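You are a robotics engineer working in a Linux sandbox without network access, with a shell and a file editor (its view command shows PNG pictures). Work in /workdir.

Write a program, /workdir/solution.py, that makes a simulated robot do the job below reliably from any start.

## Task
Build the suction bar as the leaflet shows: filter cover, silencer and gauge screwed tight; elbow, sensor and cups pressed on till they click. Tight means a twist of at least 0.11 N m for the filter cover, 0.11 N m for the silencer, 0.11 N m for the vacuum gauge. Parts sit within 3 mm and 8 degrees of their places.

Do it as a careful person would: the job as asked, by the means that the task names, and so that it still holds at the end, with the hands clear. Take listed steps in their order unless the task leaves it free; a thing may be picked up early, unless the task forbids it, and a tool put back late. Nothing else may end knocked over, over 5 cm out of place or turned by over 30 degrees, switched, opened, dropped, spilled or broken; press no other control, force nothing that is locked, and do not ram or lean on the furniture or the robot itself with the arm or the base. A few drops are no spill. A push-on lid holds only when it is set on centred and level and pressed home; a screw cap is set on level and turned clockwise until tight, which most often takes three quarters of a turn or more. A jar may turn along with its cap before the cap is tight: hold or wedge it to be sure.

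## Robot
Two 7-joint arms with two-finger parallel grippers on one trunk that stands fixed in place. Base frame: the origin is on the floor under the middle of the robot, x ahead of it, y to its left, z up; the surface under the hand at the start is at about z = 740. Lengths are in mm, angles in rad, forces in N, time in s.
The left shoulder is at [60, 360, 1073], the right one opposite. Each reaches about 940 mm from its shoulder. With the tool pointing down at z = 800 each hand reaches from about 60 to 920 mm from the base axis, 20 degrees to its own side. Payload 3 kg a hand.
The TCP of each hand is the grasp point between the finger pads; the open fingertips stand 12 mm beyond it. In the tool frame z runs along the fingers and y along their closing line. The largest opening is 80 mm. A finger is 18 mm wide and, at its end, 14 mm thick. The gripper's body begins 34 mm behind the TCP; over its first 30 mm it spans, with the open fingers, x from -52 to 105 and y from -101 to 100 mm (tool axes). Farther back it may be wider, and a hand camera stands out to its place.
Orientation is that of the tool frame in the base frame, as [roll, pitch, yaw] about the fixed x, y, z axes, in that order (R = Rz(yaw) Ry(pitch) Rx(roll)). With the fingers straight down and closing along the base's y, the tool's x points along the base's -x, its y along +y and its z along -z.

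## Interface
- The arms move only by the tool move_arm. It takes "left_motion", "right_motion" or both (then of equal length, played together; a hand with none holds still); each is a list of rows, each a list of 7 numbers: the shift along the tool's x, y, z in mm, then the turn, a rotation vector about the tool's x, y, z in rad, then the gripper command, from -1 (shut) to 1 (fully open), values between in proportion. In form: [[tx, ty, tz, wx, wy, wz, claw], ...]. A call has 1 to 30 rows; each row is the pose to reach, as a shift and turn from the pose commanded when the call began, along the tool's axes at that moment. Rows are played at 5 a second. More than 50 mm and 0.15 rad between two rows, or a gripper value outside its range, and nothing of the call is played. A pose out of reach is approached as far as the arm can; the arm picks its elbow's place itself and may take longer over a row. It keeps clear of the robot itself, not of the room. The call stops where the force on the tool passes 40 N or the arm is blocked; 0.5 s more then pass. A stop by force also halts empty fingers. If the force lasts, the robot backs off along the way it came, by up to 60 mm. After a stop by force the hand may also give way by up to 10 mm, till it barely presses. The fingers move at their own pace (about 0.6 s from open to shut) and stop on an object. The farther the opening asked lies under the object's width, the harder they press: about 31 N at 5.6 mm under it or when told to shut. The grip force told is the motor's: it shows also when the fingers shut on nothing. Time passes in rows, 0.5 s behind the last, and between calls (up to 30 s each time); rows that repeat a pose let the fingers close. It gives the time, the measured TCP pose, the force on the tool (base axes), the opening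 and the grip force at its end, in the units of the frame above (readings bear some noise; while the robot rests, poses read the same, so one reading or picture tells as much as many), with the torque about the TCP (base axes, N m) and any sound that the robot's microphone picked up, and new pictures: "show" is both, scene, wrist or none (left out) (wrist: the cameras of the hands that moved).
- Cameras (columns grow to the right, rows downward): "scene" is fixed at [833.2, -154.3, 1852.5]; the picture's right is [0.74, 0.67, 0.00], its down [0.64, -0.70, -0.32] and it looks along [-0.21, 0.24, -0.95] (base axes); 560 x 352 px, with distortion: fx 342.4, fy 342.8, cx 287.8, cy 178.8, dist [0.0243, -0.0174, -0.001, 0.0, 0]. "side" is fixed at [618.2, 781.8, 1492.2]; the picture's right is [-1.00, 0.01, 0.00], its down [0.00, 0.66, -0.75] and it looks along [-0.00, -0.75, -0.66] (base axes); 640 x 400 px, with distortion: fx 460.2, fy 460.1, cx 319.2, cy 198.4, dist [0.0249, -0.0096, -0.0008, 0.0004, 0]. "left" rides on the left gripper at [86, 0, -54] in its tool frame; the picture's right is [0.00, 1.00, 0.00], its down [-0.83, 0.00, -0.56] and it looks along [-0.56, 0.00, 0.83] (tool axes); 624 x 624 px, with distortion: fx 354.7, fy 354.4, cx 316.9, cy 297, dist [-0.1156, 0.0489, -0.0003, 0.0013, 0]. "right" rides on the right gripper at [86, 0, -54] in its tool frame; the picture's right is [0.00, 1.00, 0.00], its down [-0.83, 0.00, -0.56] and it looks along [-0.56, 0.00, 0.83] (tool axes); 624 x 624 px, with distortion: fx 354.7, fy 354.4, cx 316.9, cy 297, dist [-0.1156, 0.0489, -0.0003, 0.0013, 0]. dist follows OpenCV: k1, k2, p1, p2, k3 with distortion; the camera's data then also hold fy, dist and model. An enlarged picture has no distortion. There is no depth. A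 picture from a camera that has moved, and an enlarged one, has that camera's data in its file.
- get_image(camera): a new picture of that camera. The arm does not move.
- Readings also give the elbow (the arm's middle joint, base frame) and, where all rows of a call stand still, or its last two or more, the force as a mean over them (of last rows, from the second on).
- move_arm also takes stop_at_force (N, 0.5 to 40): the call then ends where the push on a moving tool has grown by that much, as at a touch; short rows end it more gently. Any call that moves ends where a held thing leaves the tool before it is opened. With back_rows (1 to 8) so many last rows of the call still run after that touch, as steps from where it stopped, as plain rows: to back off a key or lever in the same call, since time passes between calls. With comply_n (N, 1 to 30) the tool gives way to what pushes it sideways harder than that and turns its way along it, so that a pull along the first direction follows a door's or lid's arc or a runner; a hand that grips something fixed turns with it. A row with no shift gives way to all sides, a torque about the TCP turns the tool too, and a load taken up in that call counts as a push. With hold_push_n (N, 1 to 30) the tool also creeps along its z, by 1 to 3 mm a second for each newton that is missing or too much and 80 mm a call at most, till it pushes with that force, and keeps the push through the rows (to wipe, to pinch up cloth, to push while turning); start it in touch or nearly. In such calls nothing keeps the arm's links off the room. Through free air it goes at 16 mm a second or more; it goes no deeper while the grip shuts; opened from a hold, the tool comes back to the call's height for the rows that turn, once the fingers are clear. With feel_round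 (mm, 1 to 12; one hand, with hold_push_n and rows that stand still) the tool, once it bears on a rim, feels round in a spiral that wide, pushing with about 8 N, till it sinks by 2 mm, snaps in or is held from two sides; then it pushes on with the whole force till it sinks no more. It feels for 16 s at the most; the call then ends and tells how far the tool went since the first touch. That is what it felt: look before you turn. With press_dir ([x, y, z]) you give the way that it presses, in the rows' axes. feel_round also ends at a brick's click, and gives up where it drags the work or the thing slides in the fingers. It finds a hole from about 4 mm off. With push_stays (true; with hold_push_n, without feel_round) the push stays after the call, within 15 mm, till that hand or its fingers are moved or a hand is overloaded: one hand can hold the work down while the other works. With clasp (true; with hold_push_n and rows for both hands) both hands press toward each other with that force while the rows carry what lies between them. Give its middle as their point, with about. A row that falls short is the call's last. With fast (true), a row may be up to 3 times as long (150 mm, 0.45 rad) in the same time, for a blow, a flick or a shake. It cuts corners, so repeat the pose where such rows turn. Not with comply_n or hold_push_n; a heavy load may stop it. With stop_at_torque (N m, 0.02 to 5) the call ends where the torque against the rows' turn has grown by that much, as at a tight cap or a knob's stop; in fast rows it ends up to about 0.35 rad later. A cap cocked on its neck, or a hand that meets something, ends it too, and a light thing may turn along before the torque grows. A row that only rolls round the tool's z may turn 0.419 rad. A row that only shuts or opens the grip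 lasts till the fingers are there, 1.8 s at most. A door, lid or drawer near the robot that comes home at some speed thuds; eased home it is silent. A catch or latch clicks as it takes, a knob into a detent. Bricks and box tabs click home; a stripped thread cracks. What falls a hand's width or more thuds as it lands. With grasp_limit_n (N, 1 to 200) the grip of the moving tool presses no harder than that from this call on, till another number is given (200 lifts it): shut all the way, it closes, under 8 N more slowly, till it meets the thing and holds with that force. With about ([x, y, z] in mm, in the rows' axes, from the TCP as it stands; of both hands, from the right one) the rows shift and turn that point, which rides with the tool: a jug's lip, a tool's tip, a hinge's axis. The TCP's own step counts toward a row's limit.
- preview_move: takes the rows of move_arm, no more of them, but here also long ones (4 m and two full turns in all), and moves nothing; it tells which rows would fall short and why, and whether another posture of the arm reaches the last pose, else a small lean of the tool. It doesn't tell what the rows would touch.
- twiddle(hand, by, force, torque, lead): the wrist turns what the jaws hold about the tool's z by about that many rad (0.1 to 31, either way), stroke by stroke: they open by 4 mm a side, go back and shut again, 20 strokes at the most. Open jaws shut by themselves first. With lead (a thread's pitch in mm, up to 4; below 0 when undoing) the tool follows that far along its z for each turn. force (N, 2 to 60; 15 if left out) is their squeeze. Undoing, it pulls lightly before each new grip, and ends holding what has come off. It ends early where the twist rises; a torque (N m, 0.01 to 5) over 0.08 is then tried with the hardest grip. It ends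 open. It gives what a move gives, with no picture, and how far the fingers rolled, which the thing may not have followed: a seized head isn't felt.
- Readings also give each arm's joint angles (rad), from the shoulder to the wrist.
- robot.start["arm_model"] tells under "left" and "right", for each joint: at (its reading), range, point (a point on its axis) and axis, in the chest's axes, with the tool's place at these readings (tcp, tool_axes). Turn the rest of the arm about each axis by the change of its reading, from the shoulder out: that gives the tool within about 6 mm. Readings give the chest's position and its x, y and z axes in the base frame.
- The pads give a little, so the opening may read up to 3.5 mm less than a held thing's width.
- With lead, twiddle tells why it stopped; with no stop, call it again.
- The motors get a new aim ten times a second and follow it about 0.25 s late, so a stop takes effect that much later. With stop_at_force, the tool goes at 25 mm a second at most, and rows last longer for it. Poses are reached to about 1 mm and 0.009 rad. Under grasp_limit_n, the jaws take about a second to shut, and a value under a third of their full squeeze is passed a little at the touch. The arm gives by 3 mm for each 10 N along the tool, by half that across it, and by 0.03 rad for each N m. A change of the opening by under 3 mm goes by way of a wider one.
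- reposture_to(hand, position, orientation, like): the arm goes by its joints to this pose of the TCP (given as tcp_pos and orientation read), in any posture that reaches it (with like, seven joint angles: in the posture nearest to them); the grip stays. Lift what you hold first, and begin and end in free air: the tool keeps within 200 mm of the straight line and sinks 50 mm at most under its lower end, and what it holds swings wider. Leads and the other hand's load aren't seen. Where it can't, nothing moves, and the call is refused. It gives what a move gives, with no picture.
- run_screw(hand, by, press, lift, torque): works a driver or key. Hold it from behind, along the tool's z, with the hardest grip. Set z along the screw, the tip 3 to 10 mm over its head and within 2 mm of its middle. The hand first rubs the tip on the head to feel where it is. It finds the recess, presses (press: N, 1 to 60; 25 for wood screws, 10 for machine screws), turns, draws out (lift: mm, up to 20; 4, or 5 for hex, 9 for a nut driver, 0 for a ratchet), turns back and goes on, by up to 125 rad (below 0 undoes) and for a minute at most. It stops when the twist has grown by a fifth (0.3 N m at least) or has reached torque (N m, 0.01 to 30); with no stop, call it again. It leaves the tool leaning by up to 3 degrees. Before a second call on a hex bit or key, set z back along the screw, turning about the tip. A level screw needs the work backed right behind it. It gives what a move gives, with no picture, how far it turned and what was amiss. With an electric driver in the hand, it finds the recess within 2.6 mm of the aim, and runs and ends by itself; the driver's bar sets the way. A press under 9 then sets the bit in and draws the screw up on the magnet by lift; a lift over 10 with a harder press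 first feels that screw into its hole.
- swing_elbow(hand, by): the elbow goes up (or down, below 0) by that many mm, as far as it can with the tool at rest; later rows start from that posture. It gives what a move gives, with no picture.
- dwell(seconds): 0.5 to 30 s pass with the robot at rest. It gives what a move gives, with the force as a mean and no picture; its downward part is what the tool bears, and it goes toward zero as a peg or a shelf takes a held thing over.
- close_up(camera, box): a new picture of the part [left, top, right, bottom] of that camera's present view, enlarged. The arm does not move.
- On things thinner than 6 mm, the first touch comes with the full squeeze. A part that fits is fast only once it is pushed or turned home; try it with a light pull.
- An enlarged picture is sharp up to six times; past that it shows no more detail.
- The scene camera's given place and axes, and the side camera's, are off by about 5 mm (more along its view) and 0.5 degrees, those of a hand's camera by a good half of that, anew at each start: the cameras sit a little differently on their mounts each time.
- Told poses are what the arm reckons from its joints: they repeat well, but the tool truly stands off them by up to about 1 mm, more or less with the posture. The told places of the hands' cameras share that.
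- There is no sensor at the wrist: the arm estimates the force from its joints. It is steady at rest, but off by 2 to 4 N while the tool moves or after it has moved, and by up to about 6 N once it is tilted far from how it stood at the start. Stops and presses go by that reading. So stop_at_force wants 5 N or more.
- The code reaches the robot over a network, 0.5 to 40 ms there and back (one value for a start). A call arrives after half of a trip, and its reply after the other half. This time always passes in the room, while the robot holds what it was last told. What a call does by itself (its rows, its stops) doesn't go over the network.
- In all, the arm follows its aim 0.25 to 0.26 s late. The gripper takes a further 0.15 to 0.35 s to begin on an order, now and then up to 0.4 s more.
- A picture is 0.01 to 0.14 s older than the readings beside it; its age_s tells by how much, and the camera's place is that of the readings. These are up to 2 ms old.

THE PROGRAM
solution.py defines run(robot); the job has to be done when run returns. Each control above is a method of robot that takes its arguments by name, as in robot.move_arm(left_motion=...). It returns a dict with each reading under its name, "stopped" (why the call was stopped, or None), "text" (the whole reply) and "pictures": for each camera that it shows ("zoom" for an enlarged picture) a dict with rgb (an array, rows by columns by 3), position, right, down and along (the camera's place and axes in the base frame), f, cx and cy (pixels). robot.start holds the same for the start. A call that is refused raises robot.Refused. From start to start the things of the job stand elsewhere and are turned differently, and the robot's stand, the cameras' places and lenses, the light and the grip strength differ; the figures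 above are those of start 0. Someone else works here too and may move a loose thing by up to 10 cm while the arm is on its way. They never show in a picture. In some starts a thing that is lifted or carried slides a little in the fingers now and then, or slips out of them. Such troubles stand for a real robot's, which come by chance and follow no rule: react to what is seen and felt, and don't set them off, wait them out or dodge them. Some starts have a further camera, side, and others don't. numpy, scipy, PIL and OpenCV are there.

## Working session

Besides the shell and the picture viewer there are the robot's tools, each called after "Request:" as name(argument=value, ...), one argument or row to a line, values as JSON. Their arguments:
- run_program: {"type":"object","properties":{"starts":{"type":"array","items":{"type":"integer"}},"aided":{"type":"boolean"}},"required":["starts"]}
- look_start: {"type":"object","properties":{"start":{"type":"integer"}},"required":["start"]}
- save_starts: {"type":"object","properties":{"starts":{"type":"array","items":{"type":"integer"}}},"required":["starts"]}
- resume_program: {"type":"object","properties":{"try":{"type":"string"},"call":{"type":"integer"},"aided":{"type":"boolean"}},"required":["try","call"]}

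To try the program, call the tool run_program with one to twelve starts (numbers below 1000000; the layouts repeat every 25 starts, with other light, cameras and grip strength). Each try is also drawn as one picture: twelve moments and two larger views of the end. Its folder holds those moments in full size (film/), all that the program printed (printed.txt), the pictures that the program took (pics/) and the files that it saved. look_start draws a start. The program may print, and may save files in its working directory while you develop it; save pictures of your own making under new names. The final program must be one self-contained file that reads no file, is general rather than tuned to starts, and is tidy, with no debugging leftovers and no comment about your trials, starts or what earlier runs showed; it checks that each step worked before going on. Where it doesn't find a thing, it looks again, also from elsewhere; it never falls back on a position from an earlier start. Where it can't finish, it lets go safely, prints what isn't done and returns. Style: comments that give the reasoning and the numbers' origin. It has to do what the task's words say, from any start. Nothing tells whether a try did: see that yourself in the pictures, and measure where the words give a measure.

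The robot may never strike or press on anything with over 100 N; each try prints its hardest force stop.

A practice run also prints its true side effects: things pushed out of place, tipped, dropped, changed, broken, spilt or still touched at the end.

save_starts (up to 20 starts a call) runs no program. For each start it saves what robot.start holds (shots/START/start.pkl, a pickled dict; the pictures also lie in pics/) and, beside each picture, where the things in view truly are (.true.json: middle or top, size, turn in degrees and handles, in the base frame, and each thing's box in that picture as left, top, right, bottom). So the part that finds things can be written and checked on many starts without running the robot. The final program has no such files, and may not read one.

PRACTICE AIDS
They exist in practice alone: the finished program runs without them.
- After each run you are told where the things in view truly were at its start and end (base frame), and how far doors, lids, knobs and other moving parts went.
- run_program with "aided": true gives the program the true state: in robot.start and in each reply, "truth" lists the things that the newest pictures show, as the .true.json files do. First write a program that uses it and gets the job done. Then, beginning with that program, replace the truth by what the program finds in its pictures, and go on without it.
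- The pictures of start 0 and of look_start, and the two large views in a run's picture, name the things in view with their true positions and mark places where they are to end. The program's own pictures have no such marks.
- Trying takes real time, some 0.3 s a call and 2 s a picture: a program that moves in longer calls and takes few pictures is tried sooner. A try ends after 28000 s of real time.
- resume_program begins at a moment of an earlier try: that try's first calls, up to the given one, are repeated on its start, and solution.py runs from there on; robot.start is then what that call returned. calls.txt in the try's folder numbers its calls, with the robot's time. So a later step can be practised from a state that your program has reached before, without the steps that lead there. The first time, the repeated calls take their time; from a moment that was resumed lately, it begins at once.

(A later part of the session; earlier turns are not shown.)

```bash
cd /workdir && cat src/e_plan.py
```

```text
# ------------------------------------------------------------------ planning

LEANS = np.radians([0, 6, 12, 18, 24, 30, 36, 42, 48, 54, -8, -16, -22, -26, -30, -35])
APPROACH = 14.0  # where there is room, the jaws come down open by this much more than a part's width


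@dataclass(eq=False)
class Part:
    kind: Kind
    T: np.ndarray      # its pose as last seen
    seat: Seat = None  # the seat that it is on, fast or not

    @property
    def middle(self):
        return self.kind.middle(self.T)

    @property
    def upset(self):
        """0 on its foot, 1 on its side, 2 on its head; a hand can tip it by one such step at a time."""
        return int(slant(self.T) > 0.1) + int(slant(self.T) > 2.3)


@dataclass
class Grasp:
    hand: Hand
    part: Part
    cost: float
    stances: np.ndarray  # all that hold the part alike; the one to take comes first
    held: np.ndarray     # the part's pose in the tool's frame
    width: float
    square: bool         # whether the pads meet the part squarely; if not, it turns as they close
    opening: float = 0.0

    @property
    def stance(self):
        return self.stances[0]

    @property
    def carried(self):
        return self.hand.T @ self.held

    @property
    def firm(self):
        """Whether the jaws are shut on the part; its width may read up to 3.5 mm less than it is."""
        return self.hand.opening == 0 and (self.width - 5.5 if self.square else 2) < self.hand.width < self.width + 2.5


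@dataclass
class Obstacles:
    """What the hand has to keep clear of: points on the things, a level, and stances that have failed."""
    cloud: np.ndarray
    floor: float
    failed: list = ()

    def around(self, part):
        """The same for a hand that comes straight down to a part, and stays over what that lies on."""
        level, near = part.kind.lowest(part.T), self.cloud[norm(self.cloud[:, :2] - part.middle[:2]) < 130]
        swept = np.vstack([self.cloud] + [near - depth * UP for depth in range(12, 60, 12)])
        swept = swept[swept[:, 2] > level + 3]
        _, distinct = np.unique(np.round(swept / 2) @ (1e6, 1e3, 1), return_index=True)
        return Obstacles(swept[distinct], max(self.floor, level), self.failed)

    def clearance(self, stances, opening):
        """The narrowest gap, up to 50 mm, that the hand leaves in each of the stances."""
        axes, pinches, gap = tool_axes(stances), stances[:, :3], np.full(len(stances), 50.0)
        for low, high in np.array((gripper_shape(opening) + WRIST).boxes, float):
            middles, half = pinches + axes @ ((low + high) / 2 - PINCH * UP), (high - low) / 2
            least, most = middles - np.abs(axes) @ half, middles + np.abs(axes) @ half
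            if high[2] < -30:  # only the fingers may go down to the floor's level
                gap = np.minimum(gap, least[:, 2] - self.floor)
            near, margin = self.cloud, gap.max()
            for i in (2, 1, 0):
                near = near[(near[:, i] > least[:, i].min() - margin) & (near[:, i] < most[:, i].max() + margin)]
            local = axes.transpose(0, 2, 1) @ (near.T - middles[:, :, None])
            gap = np.minimum(gap, (np.abs(local) - half[:, None]).max(1).min(1, initial=50))
            if gap.max() < 0:
                break
        return gap


def easiest(hand, choices, opening, obstacles, after):
    """Of (cost, stances) choices, the stance with most room and least strain: (its cost, it), or (inf, None)."""
    best = np.inf, None
    for cost, stances in choices:
        stances = hand.unwound(stances)
        stances = stances[(hand.stretch(stances) < FULL_STRETCH) & (np.abs(hand.roll(stances)) < ROLL_RANGE)]
        if len(stances) and cost < best[0]:
            gap = obstacles.clearance(stances, opening)
            cost = (cost + ((hand.stretch(stances) - EASY_STRETCH).clip(0) / 8) ** 2
                    + ((10 - gap).clip(0) / 3) ** 2 + (stances[:, 4] / 0.45) ** 2
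                    + 0.2 * np.abs(hand.roll(stances) - hand.roll(after)))
            for failed in obstacles.failed:
                cost += 15 * np.exp(-norm(np.c_[(stances - failed)[:, :3] / 10, wrap(stances - failed, np.pi)[:, 3:]]))
            cost[gap < 0] = np.inf
            if cost.min() < best[0]:
                best = cost.min(), stances[cost.argmin()]
    return best


def headroom(lean):
    """How high the pinch has to be for the corner of a fingertip, 8 mm on and 9 mm aside, to stay 1 mm up."""
    return 8 * np.cos(lean) + 9 * abs(np.sin(lean)) + 1


def square_pinches(kind, T):
    """Where the pads meet a part at T squarely: (cost, width, point, headings that all hold it alike)."""
    on_end = abs(T[2, 2]) > 0.97
    for rank, pinch in enumerate([*kind.pinches, Pinch(kind.height / 2, kind.height, UP)]):
        across = np.cross(T[:3, 2], UP) if pinch.line is None else T[:3, :3] @ pinch.line
        point = apply(T, pinch.height * UP) + pinch.middle * across
        if abs(across[2]) < 0.25 and (T[2, 2] < 0.97 or pinch.height >= kind.height / 2):
            families = [around(36)] if on_end and pinch.line is None else bearing(across) + [[-np.pi / 2], [np.pi / 2]]
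            for headings, aside in itertools.product(families, [0] if on_end else [0, -5, 5]):
                yield rank + abs(aside) / 2, pinch.width, point + aside * np.cross(across, UP), headings


def rough_pinches(kind, T):
    """The same for jaws that close on a part from any side, which serves to get it out of a tight place."""
    for heading in around(24):
        across = spin(heading)[:3, 1]
        reach = (apply(T, kind.shape.cloud) - kind.middle(T)) @ across
        yield 20, np.ptp(reach), kind.middle(T) + across * (reach.min() + reach.max()) / 2, [heading]


def grasps_of(hands, part, obstacles, rough=False):
    """The grasps of a part that the hands have the reach and the room for."""
    kind, obstacles, grasps = part.kind, obstacles.around(part), []
    ways = [(square_pinches, part.T)] + [(rough_pinches, part.T)] * rough
    if kind.reversible and part.upset:
        ways.append((square_pinches, part.T @ pose(kind.height * UP, (np.pi, 0, 0))))
    for pinches, T in ways:
        for (cost, width, point, headings), lean in itertools.product(pinches(kind, T), LEANS):
            rise = max(0, kind.lowest(T) + headroom(lean) - point[2])
            stances = np.array([(*point + rise * UP, heading, lean) for heading in headings])
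            held = inverse(tool_pose(stances[0])) @ T
            # The pads have to get down past the part's widest place, and the gripper's body has to clear it.
            if rise > headroom(lean) - 4.5 or apply(held, kind.shape.cloud)[:, 2].min() < -31:
                continue
            for hand in hands:
                for more, opening in ((0, width + APPROACH), (8, width + PLAY)):
                    total, stance = easiest(hand, [(cost + more, stances)], opening, obstacles, hand.stance)
                    if stance is not None:
                        grasps.append(Grasp(hand, part, total, stances, held, width, pinches is square_pinches, opening))
                        break
    return grasps


def best_grasp(grasps, destination, obstacles):
    """Of a part's grasps, the one that best suits both taking it and setting it down at a destination; or None."""
    best, limit = None, np.inf
    for grasp in sorted(grasps, key=lambda grasp: grasp.cost):
        if grasp.cost < limit:
            more, there = easiest(grasp.hand, destination(grasp), grasp.width + PLAY, obstacles, grasp.hand.stance)
            if grasp.cost + more < limit:
                best, limit = (grasp, there), grasp.cost + more
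    if best is None:
        return None
    grasp, there = best
    _, stance = easiest(grasp.hand, [(0, grasp.stances)], grasp.opening, obstacles.around(grasp.part), there)
    held = inverse(tool_pose(stance)) @ tool_pose(grasp.stance) @ grasp.held
    return replace(grasp, cost=limit, stances=stance[None], held=held)


def upright_lean(held):
    """The lean at which a held part is upright."""
    return np.arctan2(held[0, 2], -held[2, 2])


def placings(kind, held, goal, headings=around(36)):
    """Stances that have a held part stand upright at goal; a round one may have any of the headings."""
    lean = upright_lean(held)
    if kind.period:
        turn = bearing(goal[:3, 0]) - bearing(tool_axes((0, 0, 0, 0, lean)) @ held[:3, 0])
        headings = turn + np.arange(0, 6, kind.period)
    stances = np.array([(*goal[:3, 3], heading, lean) for heading in headings])
    stances[:, :3] -= tool_axes(stances) @ (held[:3, 3] - PINCH * UP)
    return stances


def onto_seat(seat, bar):
    """A destination: for a grasp, the (cost, stances) that put its part on a seat."""
    def choices(grasp):
        held, most = grasp.held, 0.07 if seat.joint == "screw" else 1.1  # a screw's axis has to be the tool's
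        if grasp.square and abs(held[1, 2]) < 0.2 and abs(upright_lean(held)) < most:
            yield 0, placings(seat.kind, held, bar @ pose((*seat.at, seat.home + seat.drop)))
    return choices


def onto_table(goal):
    """A destination: the table, with the part resting there about as the part goal does."""
    kind, leans = goal.kind, np.array(sorted(span(1.05, 0.03), key=abs))
    axes = tool_axes(np.outer(leans, (0, 0, 0, 0, 1)))
    level = 2 if goal.upset == 1 else 0  # an axis of the part that tells its heading
    headings = bearing(goal.T[:3, level]) + (span(0.2, 0.2) if kind.period or level else around(18))
    # Let go at up to 14 degrees, every part falls back on its foot; onto its side it falls from twice that.
    allowances = [(0, 0.02), (2, 0.12), (6, 0.24)] + [(12, 0.48)] * (goal.upset == 1)

    def choices(grasp):
        turns = axes @ grasp.held[:3, :3]
        if kind.period:
            tilts = np.arccos(np.clip(turns[:, 2] @ goal.T[2, :3], -1, 1))
        else:
            tilts = np.abs(np.arccos(np.clip(turns[:, 2, 2], -1, 1)) - slant(goal.T))
        for cost, allowed in allowances if grasp.square or goal.upset == grasp.part.upset else ():
            for i in np.flatnonzero(tilts < allowed)[:1]:
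                stances = np.array([(0, 0, 0, heading - bearing(turns[i, :, level]), leans[i]) for heading in headings])
                height = -kind.lowest(tool_pose(stances[0]) @ grasp.held)
                stances[:, :3] = goal.middle - tool_axes(stances) @ (kind.middle(grasp.held) - PINCH * UP)
                stances[:, 2] = kind.lowest(goal.T) + max(height, headroom(leans[i]))
                if height > headroom(leans[i]) - 3:
                    yield cost, stances
    return choices


def longest_stroke(hand, stance, opening, obstacles):
    """First and last heading of the longest clockwise turn that the open hand has room for."""
    headings = stance[3] - hand.roll(stance) - span(ROLL_RANGE - 0.1, 0.05)
    gap = obstacles.clearance(np.array([(*stance[:3], heading, 0) for heading in headings]), opening)
    for need in (5, 3, 1):
        runs = [list(run) for free, run in itertools.groupby(range(len(gap)), lambda i: gap[i] > need) if free]
        run = max(runs, key=len, default=[])
        if len(run) > 25:
            return headings[run[0]], headings[run[-1]]
    raise Trouble("there is no room to turn the hand")
```

```bash
cd /workdir && cat src/a_geom.py src/b_models.py
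```

```text
"""Builds the suction bar.

Everything is found by matching edge models of the kit to the pictures of the hand cameras.
Each part is measured before it is gripped, again in the fingers over its seat, and once more
after it has been let go. A part that is not where it should be is searched for, stood up again
if it has fallen, and fitted anew. Lengths are in mm, angles in rad, forces in N.
"""
import copy
import itertools
from dataclasses import dataclass, replace
from functools import cached_property
from operator import itemgetter

import cv2
import numpy as np
from scipy.optimize import least_squares
from scipy.spatial import KDTree
from scipy.spatial.distance import cdist
from scipy.spatial.transform import Rotation

UP = np.array([0.0, 0.0, 1.0])
FIRST, SECOND = itemgetter(0), itemgetter(1)


class Trouble(Exception):
    """A step did not give what it should; the message says what was seen or felt."""


# ------------------------------------------------------------------ geometry

def pose(position=(0, 0, 0), turn=(0, 0, 0)):
    """4 x 4 transform from a position and a rotation vector or matrix."""
    T = np.eye(4)
    turn = np.array(turn, float)
    T[:3, :3] = turn if turn.ndim == 2 else Rotation.from_rotvec(turn).as_matrix()
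    T[:3, 3] = position
    return T


def apply(T, points):
    return np.asarray(points, float) @ T[:3, :3].T + T[:3, 3]


def inverse(T):
    return np.linalg.inv(T)


def spin(angle):
    return pose(turn=angle * UP)


def turn_about(point, turn):
    return pose(point, turn) @ pose(-point)


def rotvec(T):
    return Rotation.from_matrix(T[:3, :3]).as_rotvec()


def bearing(v):
    return np.arctan2(v[..., 1], v[..., 0])


def slant(T):
    """Angle between a pose's z axis and the vertical."""
    return float(np.arccos(np.clip(T[2, 2], -1, 1)))


def wrap(angle, period=2 * np.pi):
    return (angle + period / 2) % period - period / 2


def norm(v):
    return np.linalg.norm(v, axis=-1)


def around(count):
    return np.arange(count) * 2 * np.pi / count


def span(half, step):
    return np.arange(-int(half / step), int(half / step) + 1) * float(step)


def grid(*axes):
    return np.stack(np.meshgrid(*axes, indexing="ij"), -1).reshape(-1, len(axes)).astype(float)


def circle(r, z, at=(0, 0), angles=np.linspace(0, 2 * np.pi, 73)):
    angles = np.asarray(angles, float)
    return np.c_[at[0] + r * np.cos(angles), at[1] + r * np.sin(angles), z + 0 * angles]


def along(line, step):
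    """Points about step apart on a polyline, and its directions there."""
    legs = np.diff(line, axis=0)
    lengths = norm(legs)
    ends = np.cumsum(lengths)
    count = max(2, int(ends[-1] / step))
    way = (np.arange(count) + 0.5) * ends[-1] / count
    leg = np.searchsorted(ends, way)
    directions = legs[leg] / lengths[leg, None]
    return np.asarray(line)[leg + 1] - directions * (ends[leg] - way)[:, None], directions


class Shape:
    """A thing as a camera sees it: edges to look for, and solids that hide edges."""

    def __init__(self, wires=(), walls=(), cones=(), boxes=()):
        self.wires = list(wires)  # polyline and radius: 0 is a sharp edge, more a rounded one
        self.walls = list(walls)  # upright cones whose outline shows: x, y, z0, r0, z1, r1
        self.cones = list(cones)  # solid, given like walls and with the radius of a bore
        self.boxes = list(boxes)  # solid: lowest corner, highest corner

    def __add__(self, other):
        return Shape(self.wires + other.wires, self.walls + other.walls,
                     self.cones + other.cones, self.boxes + other.boxes)

    def edges(self, eye, step):
        """Points about step apart on the edges that show from eye, and their directions."""
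        edges = []
        for line, radius in self.wires:
            points, directions = along(line, step)
            aside = np.cross(directions, eye - points)
            aside /= norm(aside)[:, None] + 1e-9
            edges += [(points + r * aside, directions) for r in {-radius, radius}]
        for x, y, z0, r0, z1, r1 in self.walls:
            # The outline runs where the line of sight grazes the cone.
            toward = eye[:2] - (x, y)
            cosine = (r0 + (r1 - r0) * (eye[2] - z0) / (z1 - z0)) / (norm(toward) + 1e-9)
            if abs(cosine) < 1:
                angles = bearing(toward) + np.arccos(cosine) * np.array([-1, 1])
                edges += [along(line, step) for line in
                          zip(circle(r0, z0, (x, y), angles), circle(r1, z1, (x, y), angles))]
        points, directions = (np.vstack(column) for column in zip(*edges))
        shown = ~self.hides(points, eye, -0.15)
        return points[shown], directions[shown]

    def hides(self, points, eye, grow):
        """Which points have one of the solids, grown by so much, between them and eye."""
        ray = eye - points
        ray[np.abs(ray) < 1e-9] = 1e-9
        hidden = np.zeros(len(points), bool)
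        for low, high in self.boxes:
            a = (np.subtract(low, grow) - points) / ray
            b = (np.add(high, grow) - points) / ray
            hidden |= np.minimum(a, b).max(1).clip(0) < np.maximum(a, b).min(1).clip(None, 1)
        for x, y, z0, r0, z1, r1, bore in self.cones:
            a = (z0 - grow - points[:, 2]) / ray[:, 2]
            b = (z1 + grow - points[:, 2]) / ray[:, 2]
            t0, t1 = np.minimum(a, b).clip(0), np.maximum(a, b).clip(None, 1)
            # Between the end planes, (distance from the axis)^2 - radius^2 is a parabola in t.
            slope = (r1 - r0) / (z1 - z0)
            r, dr = r0 + grow + slope * (points[:, 2] - z0), slope * ray[:, 2]
            off = points[:, :2] - (x, y)
            A = (ray[:, :2] ** 2).sum(1) - dr ** 2
            B = (ray[:, :2] * off).sum(1) - r * dr
            C = (off ** 2).sum(1) - r ** 2
            t = np.array([t0, t1, np.clip(-B / np.maximum(A, 1e-9), t0, t1)])
            through = norm(off + t[:2, :, None] * ray[:, :2]).max(0) < bore - grow
            hidden |= (t0 < t1) & ((A * t * t + 2 * B * t + C).min(0) < 0) & ~through
        return hidden

    @cached_property
    def cloud(self):
        """Points about 5 mm apart all over the thing, for keeping clear of it."""
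        points = [along(line, 5)[0] + radius * way
                  for line, radius in self.wires for way in np.r_[np.eye(3), -np.eye(3)][:6 if radius else 1]]
        for x, y, z0, r0, z1, r1 in {*(cone[:6] for cone in self.cones), *self.walls}:
            angles = around(4 * max(3, int(max(r0, r1) / 3)))
            points += [circle(r0 + t * (r1 - r0), z0 + t * (z1 - z0), (x, y), angles)
                       for t in np.linspace(0, 1, 2 + int((z1 - z0) / 7))]
        for low, high in self.boxes:
            sides = [np.linspace(a, b, 2 + int((b - a) / 10)) for a, b in zip(low, high)]
            points.append(grid(sides[0], sides[1], high[2:]))
        return np.vstack(points)


def wire(line, radius=0.0):
    return Shape(wires=[(np.array(line, float), radius)])


def turned(*profile, rings, at=(0, 0), bore=0.0):
    """A turned body from its (radius, height) profile; rings numbers the corners that show."""
    cones = [(*at, z0, r0, z1, r1, bore) for (r0, z0), (r1, z1) in zip(profile, profile[1:]) if z1 > z0]
    return Shape(wires=[(circle(*profile[i], at), 0.0) for i in rings], cones=cones,
                 walls=[cone[:6] for cone in cones if cone[4] - cone[2] > 3.5])


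def rings(*circles):
    """Sharp round edges about the axis, each given by radius and height."""
    return Shape(wires=[(circle(r, z), 0.0) for r, z in circles])


class Coil(Shape):
    """A wound wire that passes the given heights turn by turn. From afar only its outline counts."""

    def __init__(self, r, wire_r, heights):
        turns = np.linspace(0, len(heights) - 1, 12 * len(heights) - 11)
        line = circle(r, np.interp(turns, range(len(heights)), heights), angles=2 * np.pi * turns)
        super().__init__(wires=[(line[:13], wire_r), (line[-13:], wire_r)],
                         walls=[(0, 0, heights[0], r + 0.8 * wire_r, heights[-1], r + 0.8 * wire_r)],
                         cones=[(0, 0, 0, r - wire_r, heights[-2], r - wire_r, 0)])
        self.whole, self.beads, self.wire_r = wire(line, wire_r), along(line, wire_r)[0], wire_r
        self.tube = turned((r + wire_r / 2, heights[1]), (r + wire_r / 2, heights[-2]), rings=[], bore=r - wire_r / 2)

    def edges(self, eye, step):
        if step > 1.5 * self.wire_r:
            return super().edges(eye, step)
        points, directions = self.whole.edges(eye, step)
        # Where turns lie before turns, edges match nearly anywhere, so only every fourth point counts.
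        inner = self.tube.hides(points, eye, 0) | self.tube.hides(points, 2 * points - eye, 0)
        counted = ~inner | (np.arange(len(points)) % 4 == 0)
        points, directions = points[counted], directions[counted]
        sight = (eye - points) / norm(eye - points)[:, None]
        ahead = sight @ self.beads.T - (sight * points).sum(1)[:, None]
        aside = cdist(points, self.beads, "sqeuclidean") - ahead ** 2
        shown = ~((ahead > 0) & (aside < (0.9 * self.wire_r) ** 2)).any(1)
        return points[shown], directions[shown]


def rectangle(half_x, half_y, z, at=(0, 0)):
    return [(at[0] + i * half_x, at[1] + j * half_y, z)
            for i, j in ((-1, -1), (1, -1), (1, 1), (-1, 1), (-1, -1))]


def hexagon(r, z, at):
    return wire(circle(r, z, at, np.linspace(0, 2 * np.pi, 7)))


def block(half_x, half_y, z0, z1, at=(0, 0)):
    return Shape(boxes=[((at[0] - half_x, at[1] - half_y, z0), (at[0] + half_x, at[1] + half_y, z1))])


def rounded_block(half_x, half_y, height, r):
    """A block on z = 0 whose twelve edges are rounded with radius r."""
    x, y = half_x - r, half_y - r
    low, high = rectangle(x, y, r), rectangle(x, y, height - r)
    solid = block(half_x, y, r, height - r) + block(x, half_y, r, height - r) + block(x, y, 0, height)
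    return sum((wire(line, r) for line in (low, high, *zip(low[:4], high[:4]))), solid)


# ---------------------------------------------------------------- the things
# Sizes are those of the kit, in mm, measured in enlarged pictures. A part's frame has its
# origin in the middle of its foot. The bar's lies on the table under its middle, with x from
# the row of ports to the row of stems and y toward the air port.

TABLE = 740.0  # height of the table as the task gives it; the bar's pose refines it
TRAY = 8.0     # thickness of the trays

STEMS = [(24, 90.5 * (1.5 - i)) for i in range(4)]  # "4 x 90.5" is printed on the bar
AIR_PORT, FILTER_PORT, EJECTOR_PORT, GAUGE_PORT, SENSOR_PORT = (
    (-22, y) for y in (150, 82, 0, -82, -150))
BAR_SIZE, STEM_TOP = (100, 360, 30), 93
BAR = sum(
    (turned((4.96, 34), (4.96, 91.65), (3.63, STEM_TOP), at=at, rings=[1, 2]) + hexagon(11.1, 34, at)
     for at in STEMS),
    rounded_block(BAR_SIZE[0] / 2, BAR_SIZE[1] / 2, BAR_SIZE[2], 2)
    + turned((4, 30), (4, 40), (3, 41), at=AIR_PORT, rings=[0, 1, 2])
    + turned((14.1, 30), (14.1, 38.5), (4, 40), (4, 53), (3, 54), at=FILTER_PORT, rings=[3, 4])
    + turned((10.8, 30), (10.8, 47), (9.8, 48), at=EJECTOR_PORT, rings=[1])
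    + turned((5, 33), (5, 42), (4, 44), at=GAUGE_PORT, rings=[2]) + hexagon(8.06, 33, GAUGE_PORT)
    + wire(rectangle(14.36, 18.3, 36.65, SENSOR_PORT)) + wire(rectangle(14.36, 18.3, 30, SENSOR_PORT))
    + block(14.36, 18.3, 30, 36.65, SENSOR_PORT)
    + block(17, 13, 0, 7, (0, 193)) + block(17, 13, 0, 7, (0, -193)))  # the brackets that hold it down


def leaflet_shape():
    """The lines of the leaflet: an A3 board that leans back by 30 degrees, with two rows of five panels."""
    lines = [[(0, y, 14), (0, y, 277)] for y in np.linspace(-201.3, 201.3, 6)]
    lines += [[(0, -210, z), (0, 210, z)] for z in (6, 145, 277, 303)]
    return sum((wire(apply(LEAFLET_LEAN, line)) for line in lines), Shape())


LEAFLET_LEAN = pose(turn=(0, np.radians(30), 0))
LEAFLET = leaflet_shape()

# The outline of the two black pads of an open hand as its camera sees them, in the tool's frame.
PADS = sum((wire(np.multiply(line, (1, sign, 1))) for sign in (-1, 1) for line in (
    [(8.85, 41, 10.1), (8.85, 49.35, 10.1), (8.85, 49.35, -4.9)],
    [(8.85, 48.45, -4.9), (-8.85, 48.45, -4.9), (-8.85, 40, -4.9), (-8.85, 40, 1)])), Shape())

# Hue in degrees, and ranges of saturation and brightness. All are taken relative to the table,
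# which takes out a camera's cast and exposure.
COLOURS = {
    "red": (2, (0.35, 1), (0.15, 1.3)),
    "orange": (24, (0.3, 1), (0.35, 1.8)),
    "brass": (41, (0.22, 0.8), (0.2, 1.8)),
    "yellow": (53, (0.45, 1), (0.35, 1.7)),
    "blue": (219, (0.4, 1), (0.2, 1.4)),
    "pale blue": (212, (0.12, 0.34), (0.3, 1.1)),
    "black": (None, (0, 0.2), (0.01, 0.3)),
    "grey": (None, (0, 0.12), (0.4, 1.1)),
    "steel": (None, (0, 0.13), (0.25, 1.8)),
    "white": (None, (0, 0.11), (0.55, 2.0)),
    "dark": (None, (0, 1), (0.01, 0.6)),
}


def side(colour, r, *heights, where="side"):
    """A patch of colour on the side of a round part that faces the camera; a neck does not show from above."""
    return colour, where, np.vstack([circle(r, z, angles=(-0.7, 0, 0.7)) for z in heights])


def face(colour, r, z, where="top"):
    """A ring of colour that shows from the part's top, from its foot, or always."""
    return colour, where, circle(r, z, angles=around(6))


def tipped(*degrees):
    """What points up, in a part's frame, when it is tipped about its y axis by each of the angles."""
    return [(np.sin(angle), 0, np.cos(angle)) for angle in np.radians(degrees)]


@dataclass
class Pinch:
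    """A place where the pads can hold a part."""
    height: float
    width: float
    line: tuple = None   # the closing line in the part's frame; None where the part is round
    middle: float = 0.0  # how far along that line the middle lies off the axis


@dataclass(eq=False)
class Kind:
    """A kind of part: what it looks like, how it can be held and how it can lie."""
    name: str
    shape: Shape
    radius: float
    height: float
    patches: list              # its colours, the most telling one first
    pinches: list              # the best one first
    ups: list                  # what may point up, in its frame, after a fall
    period: float = 0.0        # where its turn matters: the turn after which it is the same again
    phases: int = 1            # where it does not: how many turns must still be tried to match its edges
    reversible: bool = False   # both ends are alike
    stand: Shape = None        # the peg or holder that it has on its tray

    @property
    def extent(self):
        return max(self.radius, self.height / 2)

    def middle(self, T):
        return apply(T, self.height / 2 * UP)

    def lowest(self, T):
        return apply(T, self.shape.cloud)[:, 2].min()


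def elbow_shape():
    """The spout points along y, as the leaflet shows it on the bar."""
    shape = turned((8, 0), (8, 13), (8, 27), (6, 30), rings=[0, 1, 3]) + rings((4.3, 0))
    for y0, y1, r in ((8, 17, 6.5), (17, 20, 7)):
        shape += wire([(0, y0, 21), (0, y1, 21)], r) + wire(circle(7, y1)[:, [0, 2, 1]] + 21 * UP)
    return shape + block(4.5, 6.5, 16.5, 25.5, (0, 13.5))


def peg(r):
    return turned((r, 0), (r, 11), rings=[])


ACROSS, LENGTHWISE = (1, 0, 0), (0, 1, 0)
SPRING = Kind(
    "spring", Coil(7.2, 0.97, [1, 3, 7, 11, 15, 19, 23, 27, 29]), 8.2, 30,
    [side("ribbed", 7, 7, 15, 23), face("ribbed", 5, 27, "always")],
    [Pinch(24.5, 16.4), Pinch(27, 16.4), Pinch(19, 16.4)], tipped(90), phases=8, reversible=True, stand=peg(3.5))
BUSH = Kind(
    "bush", turned((10, 0), (10, 18), rings=[0, 1], bore=5.3)
    + rings((6.15, 0), (5.33, 0.8), (5.33, 17.2), (6.15, 18)), 10, 18,
    [side("brass", 10, 5, 13), face("brass", 8, 18), face("dark", 1.5, 18)],
    [Pinch(13, 20), Pinch(15, 20)], tipped(90), reversible=True, stand=peg(4))
FILTER = Kind(
    "filter", turned((10, 0), (10, 26), rings=[0, 1], bore=4.5) + rings((5.2, 0), (5.2, 26)), 10, 26,
    [side("white", 10, 6, 13, 20), face("white", 7.5, 26), face("dark", 1, 26)],
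    [Pinch(19, 20), Pinch(22, 20)], tipped(90), reversible=True, stand=peg(4))
CARTRIDGE = Kind(
    "ejector cartridge", turned((4.8, 0), (6, 1.3), (6, 34.5), (4.8, 36), rings=[0, 1, 3])
    + rings((6, 5.7), (6, 7.5), (6, 28.2), (6, 30)), 6, 36,
    [side("orange", 6, 19, 24), face("orange", 3, 36)],
    [Pinch(28.5, 12), Pinch(31, 12), Pinch(22, 12)], tipped(90), reversible=True, stand=peg(8))
COVER = Kind(
    "filter cover", turned((18.5, 0), (18.5, 12), (17.5, 12), (17.5, 41), rings=[0, 2, 3]), 17.5, 42,
    [side("pale blue", 17.5, 26, 35), face("pale blue", 10, 42), side("black", 18.5, 5), face("black", 17, 0, "foot")],
    [Pinch(33, 35), Pinch(36, 35), Pinch(23, 35), Pinch(7, 37)], tipped(91.5, 180))
SILENCER = Kind(
    "silencer", turned((15, 0), (15, 36), (13, 38), rings=[0, 1, 2]) + rings((10, 38.15), (11.5, 0)), 15, 38,
    [side("black", 15, 8, 18, 28), face("black", 6, 0, "foot"), face("black", 12.5, 38), face("grey", 6, 38)],
    [Pinch(28, 30), Pinch(31, 30), Pinch(20, 30), Pinch(8, 30)], tipped(90, 180))
GAUGE = Kind(
    "gauge", turned((9, 0), (9, 14), (20, 15), (20, 31), (19, 32), rings=[0, 2, 3, 4])
    + rings((17.8, 32.2), (5.5, 0)), 20, 32,
    [face("white", 10, 32), side("brass", 9, 3, where="neck"), face("brass", 7.3, 0, "foot"), face("dark", 0.5, 33),
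     side("steel", 20, 23)],
    [Pinch(28, 40), Pinch(23, 40), Pinch(5, 18)], tipped(53.5, 90, 180))
SENSOR = Kind(
    "sensor", rounded_block(11, 15, 32, 1.5) + wire(rectangle(8, 12, 32.1)), 15, 32,
    [side("yellow", 11, 8, 16), face("yellow", 5.5, 0, "foot"), face("dark", 5.5, 32)],
    [Pinch(z, width, line) for z in (26, 29, 18, 7) for width, line in ((30, LENGTHWISE), (22, ACROSS))],
    [*tipped(90, -90, 180), (0, 1, 0), (0, -1, 0)], period=np.pi)
ELBOW = Kind(
    "elbow", elbow_shape(), 8, 30,
    [side("black", 7, 18, 26), side("brass", 8, 3, 8), ("blue", "always", np.array([(0, 18.5, 21)]))],
    [Pinch(22, 16, ACROSS), Pinch(25, 16, ACROSS), Pinch(27.5, 16, ACROSS), Pinch(22, 28, LENGTHWISE, 6), Pinch(5, 16)],
    [*tipped(90, -90, 180), (0, -0.78, 0.62)], period=2 * np.pi)
CUP = Kind(
    "cup", turned((11, 0), (11, 15), (20, 19), (13, 22), (26, 33), (26, 35), rings=[0, 2, 4, 5])
    + rings((24, 35), (5.5, 0)), 26, 35,
    [side("blue", 12, 20, 30), face("blue", 22, 34), face("blue", 22, 30, "foot")],
    [Pinch(33, 52), Pinch(6, 22)], tipped(65.5, 180))


# The size of each tray, and the slots on it where the parts are laid out.
TRAYS = [
    ((180, 100, TRAY), [(kind, (46 * (i - 1.5), y)) for i in range(4) for kind, y in ((SPRING, 26), (BUSH, -26))]),
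    ((420, 56, TRAY), [(kind, (60 * (i - 3), 0))
                       for i, kind in enumerate((ELBOW, FILTER, COVER, CARTRIDGE, SILENCER, GAUGE, SENSOR))]),
    ((158, 136, TRAY), [(CUP, (x, y)) for x in (-45, 45) for y in (-39, 39)]),
]


@dataclass(eq=False)
class Seat:
    """Where a part belongs on the bar; heights are those of the part's foot."""
    kind: Kind
    at: tuple
    entry: float       # where it begins to pass over, or into, what is there
    home: float        # where it ends
    joint: str = "slide"
    lead: float = 0.0  # pitch of its thread
    drop: float = 0.0  # how far it is left to slide down by itself, which gives the hand room;
                       # below 0, how far the hand presses on beyond its place

    @property
    def way(self):
        return self.entry - self.home


THREAD_TURNS = 3  # each of the three threads is this many turns long

# The leaflet's steps 2 to 8, in its order.
SEATS = [
    *(Seat(SPRING, at, STEM_TOP, 34, drop=12) for at in STEMS),
    *(Seat(BUSH, at, STEM_TOP, 64, drop=2) for at in STEMS),
    Seat(FILTER, FILTER_PORT, 54, 40, drop=1), Seat(CARTRIDGE, EJECTOR_PORT, 48, 30, drop=1),
    Seat(COVER, FILTER_PORT, 66, 30.5, "screw", 1.5), Seat(SILENCER, EJECTOR_PORT, 66, 39, "screw", 1.5),
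    Seat(GAUGE, GAUGE_PORT, 44, 33, "screw", 1.0),
    Seat(SENSOR, SENSOR_PORT, 37, 30, "click", drop=-4), Seat(ELBOW, AIR_PORT, 41, 30, "click", drop=-4),
    *(Seat(CUP, at, STEM_TOP, 82.5, "click", drop=-4) for at in reversed(STEMS)),
]
KINDS = list(dict.fromkeys(seat.kind for seat in SEATS))
```

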